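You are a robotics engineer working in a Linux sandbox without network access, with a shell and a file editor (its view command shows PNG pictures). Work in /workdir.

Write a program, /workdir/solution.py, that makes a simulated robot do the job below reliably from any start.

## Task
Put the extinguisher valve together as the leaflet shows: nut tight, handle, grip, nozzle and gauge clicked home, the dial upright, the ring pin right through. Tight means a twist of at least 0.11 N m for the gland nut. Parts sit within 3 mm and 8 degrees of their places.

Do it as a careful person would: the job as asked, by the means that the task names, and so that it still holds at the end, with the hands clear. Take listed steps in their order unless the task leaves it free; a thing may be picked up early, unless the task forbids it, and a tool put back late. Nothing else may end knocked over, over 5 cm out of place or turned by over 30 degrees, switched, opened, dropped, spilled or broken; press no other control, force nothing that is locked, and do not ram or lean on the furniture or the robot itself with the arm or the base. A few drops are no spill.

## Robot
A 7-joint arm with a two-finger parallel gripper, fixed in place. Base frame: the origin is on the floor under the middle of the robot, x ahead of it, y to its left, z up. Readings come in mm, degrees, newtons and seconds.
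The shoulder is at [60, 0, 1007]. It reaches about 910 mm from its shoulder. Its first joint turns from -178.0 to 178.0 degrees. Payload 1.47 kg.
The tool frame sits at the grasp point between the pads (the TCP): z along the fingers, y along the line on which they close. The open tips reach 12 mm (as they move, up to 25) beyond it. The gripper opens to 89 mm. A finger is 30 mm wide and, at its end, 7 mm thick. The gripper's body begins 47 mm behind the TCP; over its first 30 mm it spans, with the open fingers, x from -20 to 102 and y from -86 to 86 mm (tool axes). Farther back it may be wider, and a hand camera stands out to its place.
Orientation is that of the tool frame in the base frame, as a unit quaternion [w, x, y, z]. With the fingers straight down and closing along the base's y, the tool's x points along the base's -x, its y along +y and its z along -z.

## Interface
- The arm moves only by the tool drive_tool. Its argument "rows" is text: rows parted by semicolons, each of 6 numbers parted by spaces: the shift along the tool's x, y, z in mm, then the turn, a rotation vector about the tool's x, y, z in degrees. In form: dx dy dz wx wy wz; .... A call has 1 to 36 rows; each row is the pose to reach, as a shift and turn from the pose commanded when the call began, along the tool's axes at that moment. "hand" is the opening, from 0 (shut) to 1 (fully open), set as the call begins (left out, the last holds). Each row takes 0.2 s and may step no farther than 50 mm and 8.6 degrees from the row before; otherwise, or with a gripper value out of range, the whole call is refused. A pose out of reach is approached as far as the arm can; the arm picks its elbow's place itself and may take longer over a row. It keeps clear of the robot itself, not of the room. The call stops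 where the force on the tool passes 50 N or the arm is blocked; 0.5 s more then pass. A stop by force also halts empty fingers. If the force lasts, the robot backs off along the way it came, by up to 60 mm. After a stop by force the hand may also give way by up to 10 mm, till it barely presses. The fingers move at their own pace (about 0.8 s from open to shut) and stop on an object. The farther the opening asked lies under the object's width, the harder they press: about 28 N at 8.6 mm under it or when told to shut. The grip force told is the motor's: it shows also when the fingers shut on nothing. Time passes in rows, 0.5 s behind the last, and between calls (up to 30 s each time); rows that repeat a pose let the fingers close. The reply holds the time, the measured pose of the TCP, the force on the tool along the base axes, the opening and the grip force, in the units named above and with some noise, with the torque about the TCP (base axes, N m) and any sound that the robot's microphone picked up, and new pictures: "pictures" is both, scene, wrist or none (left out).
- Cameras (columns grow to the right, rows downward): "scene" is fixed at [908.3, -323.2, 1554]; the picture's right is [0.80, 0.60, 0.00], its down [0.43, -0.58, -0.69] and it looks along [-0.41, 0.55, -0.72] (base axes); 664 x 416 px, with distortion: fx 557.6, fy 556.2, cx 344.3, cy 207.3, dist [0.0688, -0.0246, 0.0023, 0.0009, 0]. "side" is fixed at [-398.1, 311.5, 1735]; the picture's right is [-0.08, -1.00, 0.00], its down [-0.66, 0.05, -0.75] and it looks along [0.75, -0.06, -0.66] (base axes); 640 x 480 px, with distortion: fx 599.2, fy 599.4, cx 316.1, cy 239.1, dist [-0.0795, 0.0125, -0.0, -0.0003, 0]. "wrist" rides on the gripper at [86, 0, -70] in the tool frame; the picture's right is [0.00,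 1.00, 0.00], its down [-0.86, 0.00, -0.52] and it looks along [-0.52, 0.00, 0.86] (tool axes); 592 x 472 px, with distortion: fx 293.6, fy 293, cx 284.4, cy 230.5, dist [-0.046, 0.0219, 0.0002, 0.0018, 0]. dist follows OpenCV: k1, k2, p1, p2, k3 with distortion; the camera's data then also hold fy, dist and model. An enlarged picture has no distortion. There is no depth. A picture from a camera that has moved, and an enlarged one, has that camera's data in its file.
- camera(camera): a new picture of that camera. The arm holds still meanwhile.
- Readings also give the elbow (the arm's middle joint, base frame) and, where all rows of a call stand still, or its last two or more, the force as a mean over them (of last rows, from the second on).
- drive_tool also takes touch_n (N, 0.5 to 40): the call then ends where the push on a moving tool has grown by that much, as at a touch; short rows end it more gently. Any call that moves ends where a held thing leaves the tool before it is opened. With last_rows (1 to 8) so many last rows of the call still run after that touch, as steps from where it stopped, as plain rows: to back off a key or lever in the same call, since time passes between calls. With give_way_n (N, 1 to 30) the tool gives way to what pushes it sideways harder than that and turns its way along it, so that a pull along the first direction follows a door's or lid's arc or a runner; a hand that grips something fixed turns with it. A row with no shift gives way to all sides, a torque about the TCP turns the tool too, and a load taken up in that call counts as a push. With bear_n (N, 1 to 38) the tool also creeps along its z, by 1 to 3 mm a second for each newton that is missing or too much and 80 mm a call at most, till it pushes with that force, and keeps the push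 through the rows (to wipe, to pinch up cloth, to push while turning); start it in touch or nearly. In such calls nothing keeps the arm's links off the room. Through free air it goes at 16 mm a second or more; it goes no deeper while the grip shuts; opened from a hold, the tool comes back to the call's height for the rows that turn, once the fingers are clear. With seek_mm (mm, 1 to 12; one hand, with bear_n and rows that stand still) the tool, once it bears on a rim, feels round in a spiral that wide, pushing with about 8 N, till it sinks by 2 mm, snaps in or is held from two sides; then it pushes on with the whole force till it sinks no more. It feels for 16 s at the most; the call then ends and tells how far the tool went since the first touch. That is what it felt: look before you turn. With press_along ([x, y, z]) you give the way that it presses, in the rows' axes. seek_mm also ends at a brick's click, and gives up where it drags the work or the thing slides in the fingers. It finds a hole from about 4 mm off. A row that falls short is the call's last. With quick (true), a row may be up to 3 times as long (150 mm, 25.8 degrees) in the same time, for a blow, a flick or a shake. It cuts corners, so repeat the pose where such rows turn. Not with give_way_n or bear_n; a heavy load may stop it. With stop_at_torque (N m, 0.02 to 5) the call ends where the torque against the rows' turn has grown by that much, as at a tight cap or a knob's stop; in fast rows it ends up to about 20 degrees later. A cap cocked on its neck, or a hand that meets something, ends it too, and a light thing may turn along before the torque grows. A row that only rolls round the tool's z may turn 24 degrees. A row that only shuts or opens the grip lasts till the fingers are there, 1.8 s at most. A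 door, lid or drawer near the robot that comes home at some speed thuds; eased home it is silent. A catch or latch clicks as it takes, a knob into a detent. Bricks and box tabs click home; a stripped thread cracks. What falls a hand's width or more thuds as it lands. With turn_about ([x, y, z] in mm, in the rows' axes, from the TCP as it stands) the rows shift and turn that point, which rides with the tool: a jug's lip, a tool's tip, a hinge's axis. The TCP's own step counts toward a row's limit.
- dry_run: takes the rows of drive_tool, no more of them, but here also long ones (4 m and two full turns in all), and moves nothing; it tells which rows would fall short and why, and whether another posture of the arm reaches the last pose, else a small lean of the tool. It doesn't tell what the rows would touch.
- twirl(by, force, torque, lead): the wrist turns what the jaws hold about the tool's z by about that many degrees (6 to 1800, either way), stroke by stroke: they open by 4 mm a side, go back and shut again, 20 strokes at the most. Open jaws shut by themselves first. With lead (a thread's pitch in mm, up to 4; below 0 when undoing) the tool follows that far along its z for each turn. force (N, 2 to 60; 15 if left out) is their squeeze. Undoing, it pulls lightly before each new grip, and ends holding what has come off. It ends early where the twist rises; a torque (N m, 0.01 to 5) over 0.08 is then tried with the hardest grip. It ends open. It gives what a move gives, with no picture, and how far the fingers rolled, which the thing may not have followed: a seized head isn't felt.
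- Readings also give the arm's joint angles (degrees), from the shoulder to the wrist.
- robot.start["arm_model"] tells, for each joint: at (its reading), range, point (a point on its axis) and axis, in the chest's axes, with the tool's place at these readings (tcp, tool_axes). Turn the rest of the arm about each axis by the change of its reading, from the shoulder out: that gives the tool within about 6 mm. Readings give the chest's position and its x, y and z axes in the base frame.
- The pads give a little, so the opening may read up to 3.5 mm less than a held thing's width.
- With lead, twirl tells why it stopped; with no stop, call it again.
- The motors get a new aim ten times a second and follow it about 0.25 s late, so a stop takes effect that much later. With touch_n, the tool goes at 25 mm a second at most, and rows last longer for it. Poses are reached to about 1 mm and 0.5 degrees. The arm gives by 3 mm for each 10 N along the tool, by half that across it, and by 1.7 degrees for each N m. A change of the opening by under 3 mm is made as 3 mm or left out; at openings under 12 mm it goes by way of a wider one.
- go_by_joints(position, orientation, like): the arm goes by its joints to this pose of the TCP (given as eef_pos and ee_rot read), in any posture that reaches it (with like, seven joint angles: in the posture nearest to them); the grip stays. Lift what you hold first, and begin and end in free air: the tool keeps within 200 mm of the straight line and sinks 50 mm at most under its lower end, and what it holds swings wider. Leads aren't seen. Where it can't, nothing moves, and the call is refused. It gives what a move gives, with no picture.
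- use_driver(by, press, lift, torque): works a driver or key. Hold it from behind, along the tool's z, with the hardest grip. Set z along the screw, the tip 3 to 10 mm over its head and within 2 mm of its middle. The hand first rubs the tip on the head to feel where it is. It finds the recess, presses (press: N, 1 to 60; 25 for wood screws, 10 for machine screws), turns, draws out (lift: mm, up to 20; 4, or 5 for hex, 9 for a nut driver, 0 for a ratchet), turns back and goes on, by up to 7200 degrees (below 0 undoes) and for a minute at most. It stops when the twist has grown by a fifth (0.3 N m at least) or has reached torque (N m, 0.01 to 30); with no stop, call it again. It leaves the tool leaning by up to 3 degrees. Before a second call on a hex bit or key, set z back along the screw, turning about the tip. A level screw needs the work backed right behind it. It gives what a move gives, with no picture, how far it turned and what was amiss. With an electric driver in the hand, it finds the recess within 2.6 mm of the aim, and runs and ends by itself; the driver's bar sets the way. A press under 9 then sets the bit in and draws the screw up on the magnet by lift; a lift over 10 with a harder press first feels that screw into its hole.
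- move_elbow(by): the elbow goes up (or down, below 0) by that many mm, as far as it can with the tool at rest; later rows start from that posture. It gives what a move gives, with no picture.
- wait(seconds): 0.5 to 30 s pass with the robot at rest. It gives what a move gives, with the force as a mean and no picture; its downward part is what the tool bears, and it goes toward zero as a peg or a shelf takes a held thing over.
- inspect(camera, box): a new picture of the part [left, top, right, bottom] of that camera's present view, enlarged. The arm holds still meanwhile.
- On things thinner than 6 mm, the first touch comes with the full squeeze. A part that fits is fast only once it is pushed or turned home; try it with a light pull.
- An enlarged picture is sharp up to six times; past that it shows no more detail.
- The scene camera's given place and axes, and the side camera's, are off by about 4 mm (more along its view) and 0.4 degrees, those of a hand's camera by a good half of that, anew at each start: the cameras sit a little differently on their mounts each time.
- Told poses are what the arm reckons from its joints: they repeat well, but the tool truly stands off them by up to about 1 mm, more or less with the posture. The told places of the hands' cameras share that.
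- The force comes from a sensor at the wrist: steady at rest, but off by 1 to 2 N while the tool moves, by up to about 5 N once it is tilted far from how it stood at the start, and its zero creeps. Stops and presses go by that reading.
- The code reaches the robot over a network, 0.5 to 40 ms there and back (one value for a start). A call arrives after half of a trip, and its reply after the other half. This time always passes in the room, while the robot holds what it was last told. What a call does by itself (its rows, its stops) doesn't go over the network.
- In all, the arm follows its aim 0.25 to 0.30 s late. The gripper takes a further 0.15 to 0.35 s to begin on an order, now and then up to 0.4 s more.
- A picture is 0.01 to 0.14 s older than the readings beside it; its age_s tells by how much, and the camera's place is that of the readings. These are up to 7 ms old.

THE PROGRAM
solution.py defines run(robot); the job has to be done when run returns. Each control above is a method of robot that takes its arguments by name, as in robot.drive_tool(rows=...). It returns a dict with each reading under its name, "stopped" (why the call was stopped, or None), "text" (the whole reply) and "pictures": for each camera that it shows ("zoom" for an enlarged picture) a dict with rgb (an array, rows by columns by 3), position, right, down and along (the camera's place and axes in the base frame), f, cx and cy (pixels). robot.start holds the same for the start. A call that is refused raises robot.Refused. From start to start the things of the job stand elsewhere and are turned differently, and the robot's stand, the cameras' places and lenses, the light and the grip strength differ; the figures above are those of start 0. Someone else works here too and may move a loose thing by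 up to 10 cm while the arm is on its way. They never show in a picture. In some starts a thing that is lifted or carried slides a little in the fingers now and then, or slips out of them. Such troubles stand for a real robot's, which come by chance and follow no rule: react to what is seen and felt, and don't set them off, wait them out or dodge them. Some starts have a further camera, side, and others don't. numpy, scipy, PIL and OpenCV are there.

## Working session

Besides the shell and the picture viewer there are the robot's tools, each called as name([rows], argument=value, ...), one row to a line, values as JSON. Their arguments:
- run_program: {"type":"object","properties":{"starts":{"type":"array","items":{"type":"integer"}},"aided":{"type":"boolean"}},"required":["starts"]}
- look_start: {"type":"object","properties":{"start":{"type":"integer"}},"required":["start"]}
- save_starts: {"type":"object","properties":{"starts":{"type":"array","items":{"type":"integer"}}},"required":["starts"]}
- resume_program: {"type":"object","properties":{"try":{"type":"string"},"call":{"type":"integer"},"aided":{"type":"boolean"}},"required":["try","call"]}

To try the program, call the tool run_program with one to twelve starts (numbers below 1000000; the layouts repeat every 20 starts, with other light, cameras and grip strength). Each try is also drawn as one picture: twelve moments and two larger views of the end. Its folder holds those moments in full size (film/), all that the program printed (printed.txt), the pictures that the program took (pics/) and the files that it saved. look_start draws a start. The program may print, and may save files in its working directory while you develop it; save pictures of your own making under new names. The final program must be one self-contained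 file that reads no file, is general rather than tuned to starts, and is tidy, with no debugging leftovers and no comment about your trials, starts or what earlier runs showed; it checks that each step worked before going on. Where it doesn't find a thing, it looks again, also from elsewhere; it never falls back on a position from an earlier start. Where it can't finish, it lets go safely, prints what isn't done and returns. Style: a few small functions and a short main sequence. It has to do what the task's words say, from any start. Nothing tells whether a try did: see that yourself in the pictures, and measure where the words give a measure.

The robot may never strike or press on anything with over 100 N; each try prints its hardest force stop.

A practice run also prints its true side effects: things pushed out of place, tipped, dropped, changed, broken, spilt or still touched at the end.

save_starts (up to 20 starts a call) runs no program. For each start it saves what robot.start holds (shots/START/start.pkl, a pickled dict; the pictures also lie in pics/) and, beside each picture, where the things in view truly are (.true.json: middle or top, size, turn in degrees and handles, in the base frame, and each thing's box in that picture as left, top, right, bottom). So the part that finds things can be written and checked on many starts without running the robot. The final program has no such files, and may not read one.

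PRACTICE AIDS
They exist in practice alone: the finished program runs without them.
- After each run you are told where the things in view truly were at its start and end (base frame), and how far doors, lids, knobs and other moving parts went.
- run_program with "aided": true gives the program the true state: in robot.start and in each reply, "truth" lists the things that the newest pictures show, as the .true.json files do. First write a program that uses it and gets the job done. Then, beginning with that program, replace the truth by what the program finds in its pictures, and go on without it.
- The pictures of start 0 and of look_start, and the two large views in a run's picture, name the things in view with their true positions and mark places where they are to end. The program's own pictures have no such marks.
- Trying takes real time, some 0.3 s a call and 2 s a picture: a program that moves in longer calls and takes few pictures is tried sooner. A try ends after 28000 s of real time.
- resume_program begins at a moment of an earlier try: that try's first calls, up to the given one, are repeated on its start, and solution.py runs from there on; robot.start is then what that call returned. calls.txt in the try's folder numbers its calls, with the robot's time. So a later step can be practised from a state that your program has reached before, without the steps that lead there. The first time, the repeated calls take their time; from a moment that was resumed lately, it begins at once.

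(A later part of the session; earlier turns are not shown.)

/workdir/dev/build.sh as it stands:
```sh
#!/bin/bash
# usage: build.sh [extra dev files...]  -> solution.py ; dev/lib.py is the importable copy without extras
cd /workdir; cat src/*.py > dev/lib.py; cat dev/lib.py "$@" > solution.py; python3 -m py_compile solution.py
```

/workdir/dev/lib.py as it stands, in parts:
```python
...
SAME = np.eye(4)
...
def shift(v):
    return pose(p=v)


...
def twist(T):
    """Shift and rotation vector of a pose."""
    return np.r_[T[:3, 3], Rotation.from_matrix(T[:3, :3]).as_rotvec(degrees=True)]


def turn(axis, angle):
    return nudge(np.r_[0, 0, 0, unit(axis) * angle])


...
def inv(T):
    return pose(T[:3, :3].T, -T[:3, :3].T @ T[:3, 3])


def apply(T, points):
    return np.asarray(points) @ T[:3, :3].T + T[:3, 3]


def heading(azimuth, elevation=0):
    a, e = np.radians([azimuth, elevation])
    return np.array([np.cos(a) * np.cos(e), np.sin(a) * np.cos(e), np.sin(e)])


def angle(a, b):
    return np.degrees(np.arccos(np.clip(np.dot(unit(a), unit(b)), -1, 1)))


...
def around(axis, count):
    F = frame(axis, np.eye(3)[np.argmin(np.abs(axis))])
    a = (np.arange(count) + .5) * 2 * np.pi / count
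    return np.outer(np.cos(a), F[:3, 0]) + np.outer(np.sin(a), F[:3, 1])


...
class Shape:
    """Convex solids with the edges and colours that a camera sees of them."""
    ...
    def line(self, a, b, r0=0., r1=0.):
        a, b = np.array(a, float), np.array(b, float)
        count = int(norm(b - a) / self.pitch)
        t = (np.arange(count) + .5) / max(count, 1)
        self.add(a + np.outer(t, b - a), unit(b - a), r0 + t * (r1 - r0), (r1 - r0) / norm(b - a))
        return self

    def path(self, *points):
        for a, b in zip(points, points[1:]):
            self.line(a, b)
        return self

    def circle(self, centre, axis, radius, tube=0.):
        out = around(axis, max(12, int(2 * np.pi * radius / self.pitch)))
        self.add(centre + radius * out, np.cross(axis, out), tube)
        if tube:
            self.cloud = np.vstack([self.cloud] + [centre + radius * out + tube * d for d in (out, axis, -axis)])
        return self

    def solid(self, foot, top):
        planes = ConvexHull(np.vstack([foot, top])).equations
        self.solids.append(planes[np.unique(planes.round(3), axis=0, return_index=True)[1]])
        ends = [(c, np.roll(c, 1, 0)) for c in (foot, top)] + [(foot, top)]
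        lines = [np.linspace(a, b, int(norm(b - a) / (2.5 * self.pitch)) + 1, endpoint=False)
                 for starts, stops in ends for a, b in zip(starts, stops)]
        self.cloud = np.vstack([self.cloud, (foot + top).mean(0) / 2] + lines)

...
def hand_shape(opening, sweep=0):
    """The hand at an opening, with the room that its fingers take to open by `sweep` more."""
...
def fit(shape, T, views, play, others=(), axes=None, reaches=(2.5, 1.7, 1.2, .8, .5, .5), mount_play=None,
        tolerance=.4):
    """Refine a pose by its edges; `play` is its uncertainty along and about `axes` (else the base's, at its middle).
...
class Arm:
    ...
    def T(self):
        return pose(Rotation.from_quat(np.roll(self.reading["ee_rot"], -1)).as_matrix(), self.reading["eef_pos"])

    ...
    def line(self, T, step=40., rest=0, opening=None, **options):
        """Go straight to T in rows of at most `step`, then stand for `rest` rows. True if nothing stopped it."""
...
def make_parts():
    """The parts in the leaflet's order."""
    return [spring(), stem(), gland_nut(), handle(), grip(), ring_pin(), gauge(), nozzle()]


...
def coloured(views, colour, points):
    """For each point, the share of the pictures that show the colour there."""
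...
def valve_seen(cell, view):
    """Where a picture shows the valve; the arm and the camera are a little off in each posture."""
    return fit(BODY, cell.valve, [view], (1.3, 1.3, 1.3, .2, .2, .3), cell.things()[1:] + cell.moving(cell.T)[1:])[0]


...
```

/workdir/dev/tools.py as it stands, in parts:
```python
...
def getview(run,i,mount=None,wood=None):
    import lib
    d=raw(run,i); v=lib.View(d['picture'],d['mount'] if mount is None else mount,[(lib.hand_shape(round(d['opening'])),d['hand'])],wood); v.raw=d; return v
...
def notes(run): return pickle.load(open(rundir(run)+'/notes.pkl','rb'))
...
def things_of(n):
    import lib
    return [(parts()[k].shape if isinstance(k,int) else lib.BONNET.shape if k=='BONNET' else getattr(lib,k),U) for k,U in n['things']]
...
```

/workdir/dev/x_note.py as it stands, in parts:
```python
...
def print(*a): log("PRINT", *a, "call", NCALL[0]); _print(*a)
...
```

```bash
cd /workdir; for f in dev/t39.py dev/t41.py dev/t42.py dev/ends.py dev/tools.py dev/x_log.py dev/x_note.py dev/mock.py; do echo "=== $f"; cat $f; done; ls runs | tail -30
```

```text
=== dev/t39.py
"""t39.py: read_dial on the logged pictures, from wrong turns"""
from tools import *
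import lib, re, types
from lib import *
G=make_parts()[6]
def hd(T): return np.degrees(np.arctan2(T[1,0],T[0,0]))
def w(a): return (a+180)%360-180
E=(-150,-30,-15,0,15,30,90)
for d in sorted(glob.glob('/workdir/runs/03[1568]_start*')):
    run=tuple(map(int,re.findall(r'(\d+)_start(\d+)',d)[0]))
    ns=[n for n in notes(run) if n['what']=='pregrasp' and n['part']==6 and n['T'][2,2]>.9]
    if not ns: continue
    n=ns[-1]; y=n['truth']['yaw']
    views=[getview(run,k,None,n['wood']) for k in (n['pic']-2,n['pic']-1)]
    R=[read_dial(G,n['before']@turn(Z,e),views) for e in E]
    out=[w(hd(T)-y) for T in R]; moved=max(norm(T[:3,3]-n['before'][:3,3]) for T in R)
    fs=[m for m in notes(run) if m['what']=='final' and m['part']==6 and m['score']>.6]; seat=[]
    for m in fs:
        V=m['valve']; th=things_of(m); cell=types.SimpleNamespace(valve=V,things=lambda *p:th,moving=lambda T:[0],T=SAME)
        views=[getview(run,k,None,m['wood']) for k in (m['pic']-1,m['pic'])]
        for v in views: v.T=V@inv(valve_seen(cell,v))@v.T
        r=[twist(inv(m['before'])@read_dial(G,m['T']@turn(Z,e),views))[5] for e in E]; seat.append('%.1f..%.1f'%(min(r),max(r)))
    print(run,'bench %.1f..%.1f moved %.2f'%(min(out),max(out),moved),'seat',seat)
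=== dev/t41.py
"""t41.py: dial roll read in the hand against that read at the seat"""
from tools import *
import lib, re, types
from lib import *
G=make_parts()[6]
for d in sorted(glob.glob('/workdir/runs/03[1568]_start*'))+['/workdir/runs/043_start64']:
    run=tuple(map(int,re.findall(r'(\d+)_start(\d+)',d)[0])); out=[]
    for m in notes(run):
        if m['part']!=6: continue
        if m['what']=='inhand' and abs(m['T'][2,2])<.3:
            v=getview(run,m['pic'],None,m['wood']); v.screens=[(hand_shape(30),m['hand'])]
            r=[twist(inv(m['before'])@read_dial(G,m['T']@turn(Z,e),[v]))[5] for e in (-20,0,20)]
            h=m['truth']['foot_top_z']; out.append('hand(view %d) %.1f..%.1f [box %d]'%(angle(v.eye-apply(m['T'],25*Z),m['T'][:3,2]),min(r),max(r),h[1]-h[0]))
        if m['what']=='final' and m['score']>.6:
            V=m['valve']; th=things_of(m); cell=types.SimpleNamespace(valve=V,things=lambda *p:th,moving=lambda T:[0],T=SAME)
            views=[getview(run,k,None,m['wood']) for k in (m['pic']-1,m['pic'])]
            for v in views: v.T=V@inv(valve_seen(cell,v))@v.T
            h=m['truth']['foot_top_z']; out.append('seat %.1f [%d]'%(twist(inv(m['before'])@read_dial(G,m['T'],views))[5],h[1]-h[0]))
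    print(run,'; '.join(out))
=== dev/t42.py
"""t42.py: trace the dial through the pictures of 049/134"""
from tools import *
from lib import *
import json
P=make_parts(); G=P[6]
p=sorted(glob.glob('/workdir/runs/049_start134/pics/*_zoom.png'),key=lambda f:int(f.split('/')[-1].split('_')[0]))
I=pickle.load(open(glob.glob('/workdir/runs/01[56]_start14/s_all.pkl')[0],'rb')); V=I['valve'] if isinstance(I,dict) else I[1]
def view(k):
    f=p[k]; j=json.load(open(f[:-3]+'json')); j['rgb']=cv2.imread(f)[...,::-1].copy(); j.pop('dist',None); return View(j)
def hd(T): return np.degrees(np.arctan2(T[1,0],T[0,0]))
def find(T,v,spread=12):
    best=None
    for a in range(-spread,spread+1,4):
        for b in range(-spread,spread+1,4):
            U,s=matched(G.shape,shift(v.T[:3,:2]@[a,b])@T,[v],(4,4,4,.5,.5,.5))
            if best is None or s>best[1]: best=U,s
    return best
ims=[]
def tile(T,v):
    g=np.stack(np.meshgrid(np.linspace(-20,20,240),np.linspace(20,-20,240)),-1).reshape(-1,2)
    uv=v.project(apply(T,25*Z)+g@T[:3,:2].T)[0].reshape(240,240,2).astype(np.float32)
    im=cv2.remap(v.rgb,uv,None,cv2.INTER_CUBIC); im[:,120]=(0,0,255); ims.append(im)
B=shift([629,212,759.5])@turn(Z,-30)
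for k in (103,104,105):
    v=view(k); U,s=find(B,v); R=read_dial(G,U,[v]); print(k,'%.2f'%s,'view %d'%angle(v.eye-apply(U,25*Z),U[:3,2]),'yaw %.1f'%hd(R)); tile(U,v)
H=V@G.seat
for k,T in ((106,V@shift(-17*Y)@G.seat),(107,H),(108,H),(124,H),(125,H)):
    v=view(k); U,s=find(T,v); R=read_dial(G,U,[v]); print(k,'%.2f'%s,'view %d'%angle(v.eye-apply(U,25*Z),U[:3,2]),twist(inv(T)@R).round(1)); tile(U,v)
cv2.imwrite('/workdir/v/b.png',np.vstack([np.hstack(ims[:4]),np.hstack(ims[4:])])[...,::-1])
=== dev/ends.py
"""ends.py RUN: measure and draw the dial in the last close-ups of un-aided tries"""
from tools import *
from lib import *
import json
P=make_parts(); G=P[6]; ims=[]
for d in sorted(glob.glob('/workdir/runs/%03d_start*'%int(sys.argv[1]))):
    s=int(d.split('start')[-1]); L=s%20
    I=pickle.load(open(glob.glob('/workdir/runs/01[56]_start%d/s_all.pkl'%L)[0],'rb'))
    V=I['valve'] if isinstance(I,dict) else I[1]
    p=sorted(glob.glob(d+'/pics/*_zoom.png'),key=lambda f:int(f.split('/')[-1].split('_')[0]))
    views=[]
    for f in p[-2:]:
        j=json.load(open(f[:-3]+'json')); j['rgb']=cv2.imread(f)[...,::-1].copy(); j.pop('dist',None); views.append(View(j))
    T=V@G.seat; th=[(BODY,V)]+[(q.shape,V@shift(q.settles*q.way)@q.seat) for q in P if q is not G]
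    ang=[angle(v.eye-apply(T,25*Z),T[:3,2]) for v in views]; v=views[int(np.argmin(ang))]
    U=fit(BODY,V,[v],(4,4,4,.4,.4,.5),th[1:]+[(G.shape,T)],reaches=(5,4,3,2.5,1.7,1.2,.8,.5))[0]; v.T=V@inv(U)@v.T
    T1=fit(G.shape,T,[v],(2,2,1,1,1,.1),th,T)[0]
    r=[matched(G.shape,T1@turn(Z,r),[v],(.5,.5,.5,.5,.5,30),th,T1) for r in (-8,0,8)]
    U,sc=max(r,key=lambda f:f[1]); print(s,'view %d roll %.1f (%.2f)'%(min(ang),twist(inv(T)@U)[5],sc),end='; ')
    g=np.stack(np.meshgrid(np.linspace(-17,17,160),np.linspace(17,-17,160)),-1).reshape(-1,2)
    uv=v.project(apply(T1,25*Z)+g@T[:3,:2].T)[0].reshape(160,160,2).astype(np.float32)
    im=cv2.remap(v.rgb,uv,None,cv2.INTER_CUBIC); im[:,80]=(0,0,255); cv2.putText(im,str(s),(4,150),0,.5,(255,255,0),1); ims.append(im)
cv2.imwrite('/workdir/v/ends.png',np.hstack(ims)[...,::-1])
=== dev/tools.py
import numpy as np, cv2, pickle, glob, json, os, sys
np.set_printoptions(precision=2, suppress=True, linewidth=160)
def ray(p,u,v):
    if 'dist' in p:
        K=np.array([[p['f'],0,p['cx']],[0,p.get('fy',p['f']),p['cy']],[0,0,1]])
        x,y=cv2.undistortPoints(np.array([[[u,v]]],float),K,np.array(p['dist'],float))[0,0]
    else: x,y=(u-p['cx'])/p['f'],(v-p['cy'])/p.get('fy',p['f'])
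    d=np.array(p['right'])*x+np.array(p['down'])*y+np.array(p['along']); return np.array(p['position'],float),d/np.linalg.norm(d)
def onz(p,u,v,z):
    o,d=ray(p,u,v); return o+d*(z-o[2])/d[2]
def tri(obs):
    A=np.zeros((3,3));b=np.zeros(3);R=[]
    for p,u,v in obs:
        o,d=ray(p,u,v);M=np.eye(3)-np.outer(d,d);A+=M;b+=M@o;R.append((M,o))
    X=np.linalg.solve(A,b);return X,[round(float(np.linalg.norm(M@(X-o))),2) for M,o in R]
def load(run,name):
    f=glob.glob(f'/workdir/runs/{run}*/**/s_{name}.pkl',recursive=True); return pickle.load(open(f[0],'rb'))
def sheet(ims,out,cols=2,size=None,names=None,gamma=1.0):
    g=[]
    for i,x in enumerate(ims):
        im=(x['rgb'] if isinstance(x,dict) else x)[:,:,::-1].copy()
        if gamma!=1: im=(255*(im/255.)**gamma).astype(np.uint8)
        if size is None: size=im.shape[1::-1]
        if im.shape[1::-1]!=tuple(size): im=cv2.resize(im,size,interpolation=cv2.INTER_AREA)
        n=names[i] if names else (x.get('name','') if isinstance(x,dict) else '')
        cv2.putText(im,str(n),(4,16),0,0.55,(0,255,255),1); g.append(im)
    while len(g)%cols: g.append(g[0]*0)
    cv2.imwrite(out,np.vstack([np.hstack(g[i:i+cols]) for i in range(0,len(g),cols)]))
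def rundir(run): return glob.glob(f'/workdir/runs/{int(run):03d}_*')[0]
def raw(run,i):
    d=pickle.load(open(f'{rundir(run)}/v_{i:03d}.pkl','rb')); d['picture']['rgb']=cv2.imdecode(d['picture']['rgb'],1); return d
def getview(run,i,mount=None,wood=None):
    import lib
    d=raw(run,i); v=lib.View(d['picture'],d['mount'] if mount is None else mount,[(lib.hand_shape(round(d['opening'])),d['hand'])],wood); v.raw=d; return v
def draw(view,things,colour=(0,255,0),im=None,scale=1):
    import lib
    if im is None: im=cv2.resize(view.rgb,None,fx=scale,fy=scale,interpolation=cv2.INTER_CUBIC)
    for shape,T in things:
        p,_=lib.visible_edges(shape,T,view)
        for u,v in (view.project(p)[0]+.5)*scale-.5:
            if 0<=u<im.shape[1]-1 and 0<=v<im.shape[0]-1: im[int(round(v)),int(round(u))]=colour
    return im
def rundir(run):
    if isinstance(run,tuple): return f'/workdir/runs/{run[0]:03d}_start{run[1]}'
    return glob.glob(f'/workdir/runs/{int(run):03d}_*')[0]
def S(i): return (15 if i<10 else 16,i)
def info(i): return pickle.load(open(rundir(S(i))+'/s_all.pkl','rb'))
class FakeRobot:
    class Refused(Exception): pass
    def __init__(s,i): s.start=pickle.load(open(f'/workdir/shots/{i%20}/start.pkl','rb'))
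    def camera(s,camera): return {'pictures':s.start['pictures']}
def offline(i):
    import lib
    I=info(i);cell=lib.Cell(FakeRobot(i));cell.valve,cell.mount=I['valve'],I['mount']
    px=getview(S(i),0).rgb.reshape(-1,3);cell.wood=np.median(px[px[:,0]>1.2*px[:,2]],0)
    cell.fixtures=[(lib.BODY,cell.valve),(lib.LEAFLET,cell.valve@lib.shift(150*lib.Y))]
    return cell,cell.screened([getview(S(i),k,None,cell.wood) for k in range(5,17)]),I['truth']
def notes(run): return pickle.load(open(rundir(run)+'/notes.pkl','rb'))
_P=[]
def parts():
    import lib
    if not _P: _P.extend(lib.make_parts())
    return _P
def things_of(n):
    import lib
    return [(parts()[k].shape if isinstance(k,int) else lib.BONNET.shape if k=='BONNET' else getattr(lib,k),U) for k,U in n['things']]
def crop(view,shape,poses,size=400,gamma=.7,margin=1.25):
    import lib
    cols=[(0,255,0),(255,0,255),(0,255,255)]
    uv=view.project(lib.apply(poses[0],shape.cloud))[0];c=(uv.min(0)+uv.max(0))/2;h=max((uv.max(0)-uv.min(0)).max()/2*margin,40);k=size/2/h
    im=cv2.warpAffine(view.rgb,np.array([[k,0,size/2-k*c[0]],[0,k,size/2-k*c[1]]]),(size,size),flags=cv2.INTER_CUBIC);im=(255*(im/255.)**gamma).astype(np.uint8)
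    for T,col in zip(poses,cols):
        p,_=lib.visible_edges(shape,T,view);p=p[view.sees(p)]
        for u,v in (view.project(p)[0]-c)*k+size/2: cv2.circle(im,(int(round(u)),int(round(v))),1,col,-1)
    return im
=== dev/x_log.py

import pickle, time
np.set_printoptions(precision=2, suppress=True, linewidth=200)
LOG = open('log.txt', 'w')
def log(*a): LOG.write(' '.join(map(str, a)) + '\n'); LOG.flush()
TRUTH, PICS, T0 = {}, [], time.time()
KNOWN = ('stopped', 'text', 'time_s', 'eef_pos', 'ee_rot', 'force', 'torque', 'gripper_width', 'grip_force', 'joint angles', 'elbow', 'chest position', 'chest axes', 'truth', 'pictures', "heard", "joints allow a turn about the tool's z of", "mean force")
_call = Arm.call
NCALL, HELD = [0], []
def _logged(self, control, **k):
    try: r = _call(self, control, **k); NCALL[0] += 1
    except Trouble as e:
        log("  REFUSED %d" % NCALL[0], e, "from q", self.q, {a: np.round(b, 2) for a, b in k.items() if a != "rows"}); raise
    for t in r.get("truth", []): TRUTH[t["name"] + (str([round(c / 20) for c in t["centre"][:2]]) if t["name"].startswith("tap") else "")] = t
    if "gripper_width" in r:
        V = getattr(self, "valve", SAME)
        extra = ""
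        with suppress(IndexError, AttributeError):
            part = self.held or [p for p in self.parts if not p.home][0]; t = truth_of(part); c = np.array(t["centre"])
            extra = "| %s %s/%s" % (apply(inv(V), c).round(0), t.get("tilt", 0), t.get("yaw"))
            if self.held: extra += " tool %s" % apply(inv(self.T), c).round(1); HELD.append((NCALL[0], part.name, self.T, c, t.get("tilt", 0), t.get("yaw"), self.opening)); pickle.dump(HELD, open("held.pkl", "wb"))
        log("    %d [%s] t=%.1f r=%d" % (NCALL[0], control[:5], r["time_s"], time.time() - T0), apply(inv(V), r["eef_pos"]).round(1), "w", r["gripper_width"], "F", (V[:3, :3].T @ self.force).round(1), extra, r.get("heard", ""), (r["stopped"] or "")[:60], [(k, r[k]) for k in r if k not in KNOWN and not k.startswith("stopped")] or "")
    elif control == "inspect":
        p = dict(r["pictures"]["zoom"]); ok, p["rgb"] = cv2.imencode(".png", p["rgb"])
        pickle.dump(dict(picture=p, hand=self.T, opening=self.opening, camera=k["camera"], mount=self.mount, q=self.q, truth=r.get("truth"), valve=getattr(self, "valve", None)), open("v_%03d.pkl" % len(PICS), "wb"))
        log("    %d [picture %d]" % (NCALL[0], len(PICS))); PICS.append(1)
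    return r
Arm.call = _logged
=== dev/x_note.py
Part.rest = 0
def truth_of(part):
    return [v for k, v in TRUTH.items() if part.name.split()[-1] in k and not k.startswith('tap')][0]
NOTES = []
def note(what, part=None, T=None, score=0, before=None):
    cell = CELL[0]
    if what == "plan":
        p = part; pl = p.plan
        return log("PLAN", p.name, "rest", p.rest, "SEAT" if pl.seating else "STOPOVER", "%.1f" % pl.cost, "w", pl.group.width, "tilts", [int(angle((U @ pl.grasp)[:3, 2], -Z)) for U in pl.poses], "at", apply(inv(cell.valve), apply(p.pose, p.shape.middle)).round(0), "call", NCALL[0])
    if T is None: return log("  " + what, "clicked" * cell.clicked, "call", NCALL[0])
    V = pose(cell.valve[:3, :3]); mid = part.shape.middle if part else 70 * Z
    d = apply(T, mid) - apply(before, mid); s = "  %s %s p%d %.2f moved %s turn %s" % (what, part.name.split()[-1] if part else "", len(PICS) - 1, score, apply(inv(V), d).round(1), twist(inv(before) @ T)[3:].round(1))
    t = None
    if part and TRUTH:
        with suppress(IndexError):
            t = truth_of(part); e = np.array(t["centre"]) - apply(T, mid); s += " err %s tilt %s/%.0f" % (apply(inv(V), e).round(1), t.get("tilt"), angle(T[:3, 2], Z))
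    log(s)
    names = {id(BODY): "BODY", id(LEAFLET): "LEAFLET", id(HOLDER): "HOLDER", id(BONNET.shape): "BONNET", **{id(p.shape): i for i, p in enumerate(cell.parts)}}
    pic = len(PICS) - 1
    if what == "inhand" and EXTRA: fixed_pictures(cell, (apply(T, mid) + apply(cell.valve, 70 * Z)) / 2 if norm(apply(T, mid) - apply(cell.valve, 70 * Z)) < 120 else apply(T, mid), 70)
    NOTES.append(dict(what=what, part=part and cell.parts.index(part), T=T, before=before, score=score, pic=pic, truth=t, hand=cell.T, wood=cell.wood, valve=cell.valve, things=[(names[id(s)], U) for s, U in cell.things(part)]))
    pickle.dump(NOTES, open("notes.pkl", "wb"))
CELL, EXTRA = [], False
def fixed_pictures(cell, point, radius, tag=None):
    for camera, lens in cell.robot.start["pictures"].items():
        if camera == "wrist": continue
        local = apply(inv(told_pose(lens)), point); size = np.array(lens["rgb"].shape[1::-1])
        half = size * np.clip(lens["f"] * radius / max(local[2], 1) / size[1], 1 / 12, .49)
        middle = np.clip([lens["cx"], lens["cy"]] + lens["f"] * local[:2] / max(local[2], 1), half, size - half)
        if tag: log(tag, camera, len(PICS))
        cell.call("inspect", camera=camera, box=[int(v) for v in np.r_[middle - half, middle + half]])
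_stock = take_stock
def take_stock(cell, side):
    first = cell.outline is None
    _stock(cell, side)
    if EXTRA and first: fixed_pictures(cell, apply(cell.valve, 50 * Z), 80, "CALIB")
def save(cell, tag):
    pickle.dump(dict(valve=cell.valve, mount=cell.mount, lenses={k: dict(v, rgb=v['rgb'].shape) for k, v in cell.robot.start['pictures'].items()}, wood=cell.wood, outline=cell.outline, fixtures=[T for _, T in cell.fixtures], strangers=[T for _, T in cell.strangers],
        parts=[(p.pose, p.rest, p.home, p.placed, p.plan and dict(vars(p.plan), group=p.holds.index(p.plan.group))) for p in cell.parts], start={k: v for k, v in cell.start.items() if k != "pictures"}, held=cell.parts.index(cell.held) if cell.held else None, in_hand=cell.in_hand, aim=cell.aim), open("c_%d.pkl" % NCALL[0], "wb"))
    log("CHECKPOINT", tag, NCALL[0])
def restore(robot, path):
    I = pickle.load(open(path, "rb")); now = robot.start; robot.start = dict(I["start"], **{k: v for k, v in now.items() if k != "pictures"}); robot.start["pictures"] = {}
    NCALL[0] = int(path.split("_")[-1][:-4])
    cell = Cell(robot); cell.start = I["start"]
    for k in "valve wood outline in_hand aim".split(): setattr(cell, k, I[k])
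    cell.mount = I["mount"] if "mount" in I else I["mounts"]["wrist"]
    robot.start["pictures"] = {k: dict(v, rgb=np.zeros(v["rgb"], np.uint8)) for k, v in I["lenses"].items()}
    cell.fixtures = list(zip((BODY, LEAFLET, HOLDER), I["fixtures"])); cell.strangers = [(BONNET.shape, T) for T in I["strangers"]]
    for p, (p.pose, p.rest, p.home, p.placed, pl) in zip(cell.parts, I["parts"]):
        p.plan = pl and Plan(**dict(pl, group=p.holds[min(pl["group"], len(p.holds) - 1)])); p.secured = p.home; p.seating = p.plan if p.plan and p.plan.seating else None
    cell.held = None if I["held"] is None else cell.parts[I["held"]]
    return cell
_init = Cell.__init__
def _cell(self, robot): CELL.append(self); self.start = robot.start; _init(self, robot)
Cell.__init__ = _cell
_advance = advance_part
def advance_part(cell, part): save(cell, part.name); _advance(cell, part)
_print = print
def print(*a): log("PRINT", *a, "call", NCALL[0]); _print(*a)
_run = run
def run(robot):
    import traceback, resource
    try: _run(robot)
    except Exception: log("CRASH", traceback.format_exc()[-900:])
    log("END calls", NCALL[0], "real %d s" % (time.time() - T0), "cpu %d s" % time.process_time(), "rss", resource.getrusage(0).ru_maxrss // 1000, "home", "".join("01"[int(p.home)] for p in CELL[0].parts))
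=== dev/mock.py
"""Kinematic mock: runs the job's flow offline with vision replaced by the stocked poses."""
import sys, time, traceback, builtins
from t11 import *
import lib
class Mock(FakeRobot):
    def __init__(s, i):
        super().__init__(i); s.chain = Chain(s.start); s.q = np.array(s.start["joint angles"]); s.w = 89.; s.cell = None; s.n = 0; s.short = 0
        s.Tc = pose(Rotation.from_quat(np.roll(s.start["ee_rot"], -1)).as_matrix(), s.start["eef_pos"]); s.worst = (99, "")
    def reply(s, **k):
        s.n += 1
        return dict({"eef_pos": s.Tc[:3, 3], "ee_rot": np.roll(Rotation.from_matrix(s.Tc[:3, :3]).as_quat(), 1), "joint angles": s.q, "gripper_width": s.w, "force": [0, 0, 0], "stopped": None}, **k)
    def drive_tool(s, rows, hand=None, **o):
        R = np.array([[float(v) for v in r.split()] for r in rows.split(";")]); d = np.diff(np.vstack([np.zeros(6), R]), axis=0)
        assert len(R) <= 36 and norm(d[:, :3]).max() <= 50 and norm(d[:, 3:]).max() <= 8.6
        s.Tc = s.Tc @ nudge(R[-1]); q, ok = s.chain.solve([s.Tc], s.q); s.q = q[0]
        if not ok[0]: s.short += 1; print("   out of reach", [f.name for f in traceback.extract_stack()[-7:-3]])
        if hand is not None:
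            caller = [f.name for f in traceback.extract_stack()]
            s.w = hand * 89 if hand > 0 or "take" not in caller else [p for p in s.cell.parts if not p.home][0].plan.group.width
        clicks = "press" in [f.name for f in traceback.extract_stack()] and (not s.cell.held or not TIPS or s.cell.held.name == "grip")
        return s.reply(heard="snap" if clicks else None)
    def go_by_joints(s, position, orientation, like):
        s.Tc = pose(Rotation.from_quat(np.roll(orientation, -1)).as_matrix(), position); s.q = np.array(like); return s.reply()
    def twirl(s, **k): return s.reply(stopped="torque")
TIPS = "tips" in sys.argv
lib.note = lambda *a: a[0] == 'plan' and 'v' in sys.argv and print('  plan', a[1].name, a[1].plan.seating, desc(a[1].plan))
lib.find_valve = lambda cell: None
lib.take_stock = lambda cell, side: None
lib.fit = lambda shape, T, *a, **k: (T, .9)
lib.matched = lambda shape, T, *a, **k: (T, .9)
class V: T = SAME
lib.read_dial = lambda part, T, views: T
lib.coloured = lambda *a: np.zeros(1)
lib.Arm.picture = lambda self, p, r: V()
def locate(cell, part):
    if part.name == "grip" and part.plan: pass
    part.pose = shift(max(0, cell.table - bottom(part.shape, part.pose)) * Z) @ part.pose if bottom(part.shape, part.pose) > cell.table - .5 or 1 else part.pose
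    if part.plan: part.pose = shift((cell.table - bottom(part.shape, part.pose)) * Z) @ part.pose
    for side in (-50, 50): cell.look(apply(part.pose, part.shape.middle), 40, side, 52, 190 + part.shape.radius, subject=part)
lib.locate = locate
for i in [int(a) for a in sys.argv[1:] if a.isdigit()]:
    cell = stocked(i); robot = cell.robot = Mock(i); robot.cell = cell; lib.Cell = lambda r: cell; t = time.time()
    try: lib.run(robot)
    except Exception: print(traceback.format_exc()[-300:])
    print(i, "".join("01"[int(p.home)] for p in cell.parts), robot.n, "calls %ds" % (time.time() - t), flush=True)
042_start115
042_start116
042_start117
042_start118
042_start119
043_start64
044_start120
044_start121
044_start122
044_start123
044_start124
044_start125
044_start126
045_start127
045_start128
045_start129
045_start130
045_start131
045_start132
045_start133
046_start133
048_start133
049_start134
049_start135
049_start136
049_start137
049_start138
049_start139
049_start153
050_start64
```

```bash
cd /workdir; cat > dev/t43.py <<'EOF'
"""t43.py: planar dial fit, single views: bench (truth known), hand, seat"""
from tools import *
import lib, re, types
from lib import *
G=make_parts()[6]
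def dial(needle,hub,rim,red):
    shape, face = Shape(.8), 25 * Z
    shape.solid(*(9 * around(Z, 8) + z * Z for z in (20, 24)))
    shape.path(*(face + 11.4 * heading(a) for a in np.linspace(20, 160, 29)))
    for a in (20, 66.7, 113.3) + ((160,) if red else ()):
        shape.line(face + 1.5 * heading(a), face + 11 * heading(a))
    if hub: shape.circle(face - 1.55 * Y, Z, 1.85)
    if rim: shape.circle(face, Z, 13)
    if needle:
        for k in (1,-1): shape.line(face+(-2,-.8,0)+k*.35*heading(70), face+(-9.4,1.93,0)+k*.35*heading(70))
    return shape
VAR={'plain':dial(0,0,0,0),'hub':dial(0,1,0,0),'hub+red':dial(0,1,0,1),'all':dial(1,1,0,1),'all+rim':dial(1,1,1,1)}
def rd(D,T,v):
    ring=around(Z,180); facing=[v]
    seen = fit(G.shape, T, facing, (1, 1, .1, .1, .1, 0), axes=T)[0]
    x, y, _ = coloured(facing, "green", apply(seen, 25 * Z + 8 * ring)) @ ring
    rough = seen @ turn(Z, np.degrees(np.arctan2(-x, y + 1e-3)))
    if D is None: U,s=fit(G.shape, rough, facing, (.3, .3, .1, .1, .1, 30), axes=seen)
    else: U,s=fit(D,rough,facing,(1,1,.1,.1,.1,30),axes=seen@shift(25*Z),reaches=(2,1.5,1,.7,.5,.4),tolerance=.25)
    return T@turn(Z,twist(inv(seen)@U)[5]),s
def hd(T): return np.degrees(np.arctan2(T[1,0],T[0,0]))
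def w(a): return (a+180)%360-180
R={k:dict(bench=[],seat=[]) for k in ['old',*VAR]}
for d in sorted(glob.glob('/workdir/runs/03[1568]_start*'))+['/workdir/runs/043_start64']:
    run=tuple(map(int,re.findall(r'(\d+)_start(\d+)',d)[0])); N=notes(run); rows=[]
    ns=[n for n in N if n['what']=='pregrasp' and n['part']==6 and n['T'][2,2]>.9]
    for n in ns[-1:]:
        for k in (n['pic']-2,n['pic']-1):
            v=getview(run,k,None,n['wood'])
            for name in R:
                U,s=rd(VAR.get(name),n['before'],v); R[name]['bench'].append(w(hd(U)-n['truth']['yaw']))
    for m in N:
        if m['part']!=6: continue
        if m['what']=='inhand' and abs(m['T'][2,2])<.3:
            v=getview(run,m['pic'],None,m['wood']); v.screens=[(hand_shape(30),m['hand'])]
            r=[rd(VAR.get(name),m['T'],v) for name in R]
            print(run,'hand view %d'%angle(v.eye-apply(m['T'],25*Z),m['T'][:3,2]),' '.join('%5.1f(%.2f)'%(twist(inv(m['before'])@U)[5],s) for U,s in r))
        if m['what']=='final' and m['score']>.6:
            V=m['valve']; th=things_of(m); cell=types.SimpleNamespace(valve=V,things=lambda *p:th,moving=lambda T:[0],T=SAME)
            views=[getview(run,k,None,m['wood']) for k in (m['pic']-1,m['pic'])]; both=[]
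            for v in views:
                v.T=V@inv(valve_seen(cell,v))@v.T
                r=[rd(VAR.get(name),m['T'],v) for name in R]; both.append([twist(inv(m['before'])@U)[5] for U,s in r])
                print(run,'seat view %d'%angle(v.eye-apply(m['T'],25*Z),m['T'][:3,2]),' '.join('%5.1f(%.2f)'%(twist(inv(m['before'])@U)[5],s) for U,s in r))
            for name,a,b in zip(R,*both): R[name]['seat'].append(a-b)
for name,r in R.items(): print(name,'bench mean %.2f sd %.2f max %.1f'%(np.mean(r['bench']),np.std(r['bench']),np.abs(r['bench']).max()),'seat L-R median abs %.1f'%np.median(np.abs(r['seat'])))
EOF
bash dev/build.sh dev/x_log.py dev/x_note.py; dev/py dev/t43.py
```

```text
(31, 10) hand view 8  -0.6(0.95)  -0.3(1.00)  -0.1(1.00)   0.3(1.00)   0.3(1.00)   0.5(0.95)
(31, 10) seat view 52   0.9(0.90)   2.7(1.00)   2.8(1.00)   3.3(1.00)   3.2(1.00)   3.2(0.97)
(31, 10) seat view 52   3.4(0.87)   2.7(1.00)   2.7(1.00)   3.0(1.00)   3.1(1.00)   3.1(0.99)
(31, 10) seat view 68   0.5(0.83)   1.6(1.00)   2.0(1.00)   2.6(1.00)   2.5(1.00)   2.6(1.00)
(31, 10) seat view 51   3.3(0.92)   2.6(1.00)   2.6(1.00)   2.7(1.00)   2.6(1.00)   2.6(1.00)
(31, 10) seat view 52   1.0(0.92)   2.6(1.00)   2.7(1.00)   3.2(1.00)   3.1(1.00)   3.1(0.99)
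(31, 10) seat view 52   2.8(0.87)   2.5(1.00)   2.6(1.00)   2.9(1.00)   3.0(1.00)   2.9(1.00)
(31, 11) hand view 84   0.8(0.84)  -2.0(0.10)  -1.9(0.14)   4.2(0.15)  18.5(0.29)  12.9(0.47)
(31, 11) seat view 47  -1.8(0.88)  -1.0(1.00)  -0.9(1.00)  -1.4(0.99)  -1.5(0.99)  -1.4(0.98)
(31, 11) seat view 57  -1.0(0.83)  -0.6(1.00)  -0.8(0.99)  -1.2(1.00)  -1.1(1.00)  -1.2(0.98)
(31, 11) seat view 48  -1.5(0.87)  -0.6(1.00)  -0.8(1.00)  -1.2(1.00)  -1.3(1.00)  -1.3(0.94)
(31, 11) seat view 56  -1.1(0.87)  -0.8(1.00)  -0.8(1.00)  -1.3(1.00)  -1.1(1.00)  -1.2(0.98)
(31, 4) hand view 91   0.2(0.92)   3.5(0.75)   3.0(0.70)   3.0(0.70)   3.0(0.70)   1.2(0.71)
(31, 4) seat view 77  -4.8(0.87)  -1.2(0.95)  -0.6(0.94)   0.2(0.94)   0.9(0.95)   0.6(0.97)
(31, 4) seat view 47   2.1(0.92)   1.6(1.00)   1.6(1.00)   1.4(1.00)   1.4(1.00)   1.2(1.00)
(31, 4) seat view 77  -5.4(0.86)  -1.3(0.93)  -1.0(0.97)   0.7(0.96)   0.6(0.95)   0.6(0.96)
(31, 4) seat view 46   2.1(0.93)   1.6(1.00)   1.5(1.00)   1.4(1.00)   1.4(1.00)   1.3(1.00)
(31, 6) hand view 90   0.1(0.92)   0.1(0.91)   0.0(0.84)   0.0(0.84)   0.0(0.84)   0.0(0.82)
(31, 6) seat view 53  -3.9(0.90)  -2.5(1.00)  -2.4(1.00)  -2.2(1.00)  -2.2(1.00)  -2.2(0.97)
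(31, 6) seat view 52  -1.6(0.91)  -2.4(1.00)  -2.4(1.00)  -2.3(1.00)  -2.2(1.00)  -2.2(1.00)
(31, 6) seat view 68  -3.7(0.85)  -2.4(1.00)  -2.3(1.00)  -1.7(1.00)  -1.9(1.00)  -1.9(1.00)
(31, 6) seat view 52  -0.9(0.92)  -1.9(1.00)  -1.8(1.00)  -1.9(1.00)  -1.9(1.00)  -1.8(1.00)
(31, 6) seat view 90  -1.9(0.80)   0.2(0.93)   0.1(0.78)  -0.4(0.68)   0.1(0.78)  -0.5(0.71)
(31, 6) seat view 52  -2.1(0.87)  -1.2(1.00)  -1.3(1.00)  -1.1(1.00)  -1.1(1.00)  -1.1(1.00)
(31, 8) hand view 1  -1.5(0.86)  -1.3(1.00)  -1.4(0.95)  -1.1(0.97)  -0.8(0.97)  -1.1(0.85)
(31, 8) seat view 71  -2.7(0.76)  -2.1(0.98)  -1.8(0.97)  -2.1(0.95)  -2.1(0.96)  -1.7(0.87)
(31, 8) seat view 42  -0.5(0.83)  -0.3(1.00)  -0.3(0.95)  -0.9(1.00)  -1.1(0.98)  -0.9(0.91)
(31, 8) seat view 87  -0.1(0.78)   1.1(0.64)   0.7(0.48)  -2.6(0.44) -13.9(0.51)  -5.3(0.54)
(31, 8) seat view 42  -0.1(0.82)  -0.4(1.00)  -0.3(0.96)  -0.8(0.95)  -1.0(0.97)  -0.9(0.82)
(31, 9) hand view 1  -3.4(0.87)  -1.9(0.98)  -1.8(0.99)  -1.3(1.00)  -1.1(1.00)  -0.8(0.94)
(31, 9) seat view 58  -2.3(0.85)  -1.3(1.00)  -1.2(1.00)  -1.3(1.00)  -1.4(1.00)  -1.2(0.97)
(31, 9) seat view 46  -0.1(0.87)  -0.8(1.00)  -0.9(1.00)  -1.1(1.00)  -1.1(1.00)  -1.2(1.00)
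(31, 9) seat view 76  -7.1(0.87)  -3.4(0.95)  -2.9(0.96)  -1.6(0.94)  -1.5(0.94)  -1.5(0.93)
(31, 9) seat view 46  -0.6(0.88)  -0.7(1.00)  -0.7(1.00)  -1.0(1.00)  -1.0(1.00)  -1.1(1.00)
(35, 16) hand view 83  -3.2(0.73) -11.3(0.55)  -9.9(0.42) -11.0(0.33)   8.4(0.26)  -0.9(0.40)
(35, 16) seat view 49   8.4(0.94)  10.3(1.00)  10.3(1.00)  10.2(1.00)  10.3(1.00)  10.2(1.00)
(35, 16) seat view 55  10.5(0.89)   9.9(1.00)  10.0(1.00)  10.0(1.00)  10.1(1.00)  10.2(0.97)
(35, 16) seat view 49   8.9(0.93)  10.6(1.00)  10.6(1.00)  10.4(1.00)  10.5(1.00)  10.3(1.00)
(35, 16) seat view 55  10.7(0.90)  10.2(1.00)  10.1(1.00)  10.2(1.00)  10.2(1.00)  10.2(0.99)
(35, 16) seat view 49   8.7(0.93)  10.7(1.00)  10.6(1.00)  10.4(1.00)  10.4(1.00)  10.4(1.00)
(35, 16) seat view 55  10.6(0.87)  10.4(1.00)  10.3(1.00)  10.3(1.00)  10.4(1.00)  10.3(0.99)
(35, 2) hand view 108   6.3(0.88)   0.6(0.21)   0.6(0.21)   8.7(0.30)   3.6(0.24)   0.8(0.28)
(35, 2) hand view 60  -1.1(0.86)  -1.9(1.00)  -2.0(1.00)  -2.3(1.00)  -2.0(0.99)  -2.2(0.77)
(35, 2) seat view 71  -4.6(0.77)  -3.0(0.98)  -2.6(0.97)  -2.4(0.98)  -2.2(0.97)  -2.0(0.86)
(35, 2) seat view 42  -0.6(0.86)  -0.7(1.00)  -0.7(0.99)  -1.2(1.00)  -1.4(1.00)  -1.4(0.94)
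(35, 2) seat view 60  -1.4(0.87)  -1.0(1.00)  -0.9(1.00)  -1.4(0.99)  -1.4(0.99)  -1.3(0.92)
(35, 2) seat view 41  -0.5(0.87)  -0.5(1.00)  -0.5(1.00)  -1.0(1.00)  -1.1(0.99)  -1.2(0.94)
(35, 2) seat view 86  -3.7(0.82)   1.7(0.69)   3.6(0.72)  -3.6(0.62)  -5.8(0.57)  -3.2(0.71)
(35, 2) seat view 41  -0.8(0.86)  -0.2(1.00)  -0.2(0.97)  -0.8(1.00)  -0.8(1.00)  -1.1(1.00)
(35, 3) hand view 93 -119.7(0.74) -116.3(0.68) -116.0(0.72) -116.9(0.69) -117.5(0.69) -118.7(0.58)
(35, 3) hand view 83   1.6(0.80)  -9.9(0.23)  -8.5(0.28)  10.9(0.46)   7.6(0.50)   7.0(0.46)
(35, 3) seat view 58  14.3(0.87)  15.0(1.00)  15.1(0.97)  15.0(0.99)  15.0(1.00)  15.1(0.89)
(35, 3) seat view 46  16.1(0.89)  15.8(1.00)  15.6(1.00)  15.4(1.00)  15.3(1.00)  15.2(1.00)
(35, 3) seat view 84   0.5(0.87) -11.2(0.52) -10.2(0.54)   3.8(0.58)   8.4(0.62)   5.5(0.77)
(35, 3) seat view 46  15.7(0.86)  15.9(1.00)  15.9(1.00)  15.6(1.00)  15.6(1.00)  15.4(1.00)
(35, 5) hand view 112   1.9(0.96)   3.3(0.32)   3.3(0.32)  -3.3(0.46)  -3.8(0.40)   2.4(0.55)
(35, 5) hand view 83   1.0(0.85)  -5.5(0.26)  -5.4(0.31)   1.1(0.22)   7.7(0.41)   6.2(0.49)
(35, 5) seat view 51  -4.5(0.84)  -3.6(1.00)  -3.4(1.00)  -3.5(1.00)  -3.7(1.00)  -3.7(0.89)
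(35, 5) seat view 53  -2.7(0.86)  -3.3(1.00)  -3.3(1.00)  -3.6(1.00)  -3.5(1.00)  -3.5(0.93)
(35, 5) seat view 66  -4.5(0.88)  -4.0(1.00)  -3.9(1.00)  -3.9(1.00)  -4.0(1.00)  -3.9(0.97)
(35, 5) seat view 52  -2.5(0.87)  -3.4(1.00)  -3.4(1.00)  -3.7(1.00)  -3.7(1.00)  -3.8(0.99)
(35, 5) seat view 89  -2.7(0.86)  -0.5(0.76)  -0.4(0.73)   0.2(0.70)   0.8(0.77)   0.3(0.78)
(35, 5) seat view 53  -3.2(0.84)  -2.9(1.00)  -3.0(1.00)  -3.2(1.00)  -3.1(1.00)  -3.3(1.00)
(36, 41) hand view 9  -1.9(0.93)  -1.6(1.00)  -1.5(1.00)  -1.1(1.00)  -1.1(0.99)  -1.2(0.89)
(36, 41) seat view 81  -3.0(0.83)  -3.4(0.77)  -2.4(0.81)  -1.1(0.87)  -0.6(0.86)  -0.4(0.86)
(36, 41) seat view 44  -1.1(0.85)  -1.3(1.00)  -1.4(1.00)  -1.5(1.00)  -1.6(1.00)  -1.8(1.00)
(36, 41) seat view 83  -2.2(0.84)  -5.1(0.57)  -3.6(0.66)  -2.5(0.65)  -2.0(0.58)  -1.2(0.70)
(36, 41) seat view 44  -0.9(0.86)  -0.8(1.00)  -0.8(1.00)  -1.0(1.00)  -1.1(1.00)  -1.1(1.00)
(36, 47) hand view 83   1.1(0.79)  -1.2(0.22)  -1.2(0.27)   6.2(0.24)  16.8(0.33)  11.8(0.48)
(36, 47) seat view 52  -0.1(0.90)   1.8(1.00)   1.7(1.00)   1.8(1.00)   1.8(1.00)   1.7(0.97)
(36, 47) seat view 52   2.2(0.88)   1.7(1.00)   1.6(1.00)   1.6(1.00)   1.6(1.00)   1.5(0.89)
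(36, 47) seat view 51  -0.3(0.92)   1.2(1.00)   1.2(1.00)   1.3(0.99)   1.2(0.99)   1.2(0.97)
(36, 47) seat view 52   1.5(0.91)   1.3(1.00)   1.2(1.00)   1.2(1.00)   1.2(1.00)   1.1(0.93)
(36, 47) seat view 51  -0.4(0.94)   1.6(1.00)   1.5(0.99)   1.4(0.99)   1.3(0.99)   1.2(0.99)
(36, 47) seat view 52   1.3(0.90)   1.3(1.00)   1.3(0.99)   1.1(1.00)   1.1(0.99)   1.0(0.93)
(36, 52) hand view 83  -1.0(0.77)  -1.6(0.18)  -2.5(0.25)   2.9(0.35)   3.5(0.52)   2.7(0.49)
(36, 52) seat view 55   1.6(0.86)   2.9(0.98)   3.2(0.95)   2.5(0.94)   2.7(0.96)   2.8(0.96)
(36, 52) seat view 48   4.9(0.88)   4.5(1.00)   4.6(0.96)   4.0(0.92)   3.9(0.95)   3.5(0.97)
(36, 52) seat view 94   1.2(0.77)   7.4(0.37)   2.3(0.44)   3.8(0.41)  11.1(0.43)   4.2(0.37)
(36, 52) seat view 49   4.1(0.88)   4.8(0.98)   4.8(0.93)   4.1(0.97)   4.1(0.97)   3.8(0.99)
(36, 53) hand view 93  -7.0(0.91)  -5.8(0.30)  -0.7(0.36)   0.7(0.41)  -4.0(0.43)  -1.2(0.56)
(36, 53) hand view 61  -0.1(0.90)  -0.1(1.00)  -0.1(1.00)  -0.3(1.00)  -0.2(1.00)  -0.2(0.77)
(36, 53) seat view 58  -0.8(0.82)   0.5(1.00)   0.5(0.99)  -0.1(1.00)  -0.1(0.99)  -0.1(0.97)
(36, 53) seat view 46   1.2(0.89)   0.7(1.00)   0.6(1.00)   0.3(1.00)   0.4(1.00)   0.3(0.98)
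(36, 53) seat view 80   3.8(0.78)  -2.3(0.68)  -1.6(0.66)  -1.2(0.69)  -1.4(0.62)  -0.2(0.73)
(36, 53) seat view 47   0.5(0.84)   0.8(1.00)   0.7(1.00)   0.2(1.00)   0.2(1.00)  -0.0(1.00)
(36, 54) hand view 57   4.3(0.91)   4.4(1.00)   4.4(1.00)   4.3(1.00)   4.3(1.00)   4.3(0.83)
(36, 54) seat view 51   2.5(0.89)   4.4(1.00)   4.3(1.00)   3.8(0.99)   3.8(0.99)   3.9(0.97)
(36, 54) seat view 53   4.7(0.85)   4.4(1.00)   4.4(0.99)   4.1(0.99)   4.2(0.99)   4.0(0.99)
(36, 54) seat view 50   2.3(0.91)   4.0(1.00)   4.1(1.00)   3.7(1.00)   3.7(1.00)   3.7(0.96)
(36, 54) seat view 53   4.8(0.86)   4.6(1.00)   4.5(0.99)   4.1(0.99)   4.2(0.99)   4.0(0.99)
(36, 58) hand view 59  -0.8(0.94)  -0.8(1.00)  -0.8(1.00)  -1.0(1.00)  -0.9(1.00)  -1.2(0.84)
(36, 58) seat view 74  -2.5(0.79)  -2.0(0.98)  -1.8(0.99)  -1.8(1.00)  -1.3(0.99)  -1.3(0.91)
(36, 58) seat view 40  -1.0(0.84)  -0.9(1.00)  -1.0(1.00)  -1.1(1.00)  -1.2(1.00)  -1.3(0.98)
(36, 58) seat view 90   0.9(0.82)  -0.1(0.93)  -0.1(0.93)  -0.2(0.89)  -0.4(0.93)  -0.2(0.93)
(36, 58) seat view 39  -1.4(0.83)  -0.7(1.00)  -0.7(1.00)  -1.0(1.00)  -1.1(1.00)  -1.3(1.00)
(38, 64) hand view 90   0.7(0.88)   2.3(0.73)   1.7(0.63)   1.7(0.63)   1.7(0.63)   0.9(0.59)
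(38, 64) seat view 77  -5.2(0.83)  -2.1(0.71)  -1.6(0.71)   1.3(0.75)   2.3(0.78)  -1.5(0.77)
(38, 64) seat view 47   3.5(0.86)   3.4(1.00)   3.4(1.00)   3.1(1.00)   3.0(1.00)   2.9(1.00)
(38, 64) seat view 97   1.2(0.69)  11.1(0.23)  10.0(0.26)   9.7(0.25)   5.4(0.26)   5.0(0.25)
(38, 64) seat view 46   3.7(0.86)   3.8(1.00)   3.6(1.00)   3.3(1.00)   3.3(1.00)   3.1(1.00)
(43, 64) hand view 83   1.0(0.67)   5.2(0.59)   4.8(0.50)   4.8(0.50)   4.8(0.50)   1.4(0.51)
(43, 64) seat view 77 -30.5(0.82) -26.8(0.69) -25.6(0.74) -25.3(0.81) -25.1(0.82) -24.7(0.76)
(43, 64) seat view 46 -23.2(0.85) -22.4(1.00) -22.4(0.99) -22.9(0.98) -22.9(0.98) -23.0(0.99)
(43, 64) hand view 60   0.6(0.91)   0.6(1.00)   0.5(1.00)   0.3(1.00)   0.4(1.00)   0.3(0.73)
(43, 64) seat view 57   1.8(0.83)   3.4(0.98)   3.4(0.99)   2.9(1.00)   2.9(0.99)   2.9(0.96)
(43, 64) seat view 47   4.4(0.90)   3.5(1.00)   3.5(1.00)   3.2(1.00)   3.2(1.00)   3.0(1.00)
(43, 64) seat view 57   1.6(0.84)   2.9(1.00)   3.1(0.99)   2.6(0.99)   2.6(1.00)   2.7(1.00)
(43, 64) seat view 47   4.0(0.87)   3.2(1.00)   3.1(1.00)   2.8(1.00)   2.8(1.00)   2.8(1.00)
old bench mean 0.03 sd 0.57 max 1.5 seat L-R median abs 2.2
plain bench mean 0.42 sd 0.46 max 1.4 seat L-R median abs 0.6
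hub bench mean 0.33 sd 0.42 max 1.3 seat L-R median abs 0.6
hub+red bench mean 0.16 sd 0.38 max 0.9 seat L-R median abs 0.4
all bench mean 0.01 sd 0.37 max 0.7 seat L-R median abs 0.4
all+rim bench mean 0.03 sd 0.38 max 0.7 seat L-R median abs 0.2
```

```bash
cd /workdir; cat dev/t11.py; cat dev/ed.py
```

```text
import sys,time; sys.path.insert(0,'/workdir/dev')
from tools import *
from lib import *
import os
def stocked(i):
    f=f'/workdir/v/stock{i}.pkl'
    if not os.path.exists(f):
        cell,vs,truth=offline(i);find_fixtures(cell,vs);take_stock(cell,vs);d={}
        for p in cell.parts:
            c=[v for k,v in truth.items() if p.name.split()[-1] in k and not k.startswith('tap')][0]['centre']
            g=min(p.guesses,key=lambda g:norm(g.middle-c));d[p.name]=g.pose,g.rest
        pickle.dump(dict(parts=d,valve=cell.valve,outline=cell.outline,fixtures=[T for _,T in cell.fixtures],strangers=[T for _,T in cell.strangers]),open(f,'wb'))
    I=pickle.load(open(f,'rb'));cell=Cell(FakeRobot(i));cell.valve,cell.outline=I['valve'],I['outline']
    cell.fixtures=list(zip((BODY,LEAFLET,HOLDER),I['fixtures']));cell.strangers=[(BONNET.shape,T) for T in I['strangers']]
    for p in cell.parts: p.pose,p.rest=I['parts'][p.name]
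    return cell
def desc(pl): return '-' if not pl else '%.1f(%d,%d)'%(pl.cost,*[angle((U@pl.grasp)[:3,2],-Z) for U in pl.poses])
if __name__=='__main__':
  for i in map(int,sys.argv[1:]):
    cell=stocked(i);t=time.time();o='%2d'%i
    for p in cell.parts:
        here,seat=Site(cell,p,p.pose),Site(cell,p,cell.valve@p.seat,1.5*p.clicks*cell.way(p))
        pl=best_hold(here,seat,True);o+='|%s %s'%(p.name.split()[-1][:3],desc(pl))
        if not pl or pl.cost>9: o+=' S'+desc(best_stopover(cell,p,here,seat))
        p.pose=cell.valve@shift(p.settles*p.way)@p.seat;p.home=True
    print(o,'%ds'%(time.time()-t),flush=True)
def sub(f,a,b,n=1):
    import glob
    f=glob.glob('/workdir/src/%s*'%f)[0] if len(str(f))<3 else f
    s=open(f).read(); assert s.count(a)>=1,(f,a); open(f,'w').write(s.replace(a,b) if n==0 else s.replace(a,b,n))
def cut(f,a,b,new):
    import glob
    f=glob.glob('/workdir/src/%s*'%f)[0] if len(str(f))<3 else f
    s=open(f).read(); i=s.index(a); j=s.index(b,i+1) if b else len(s); open(f,'w').write(s[:i]+new+s[j:])
```

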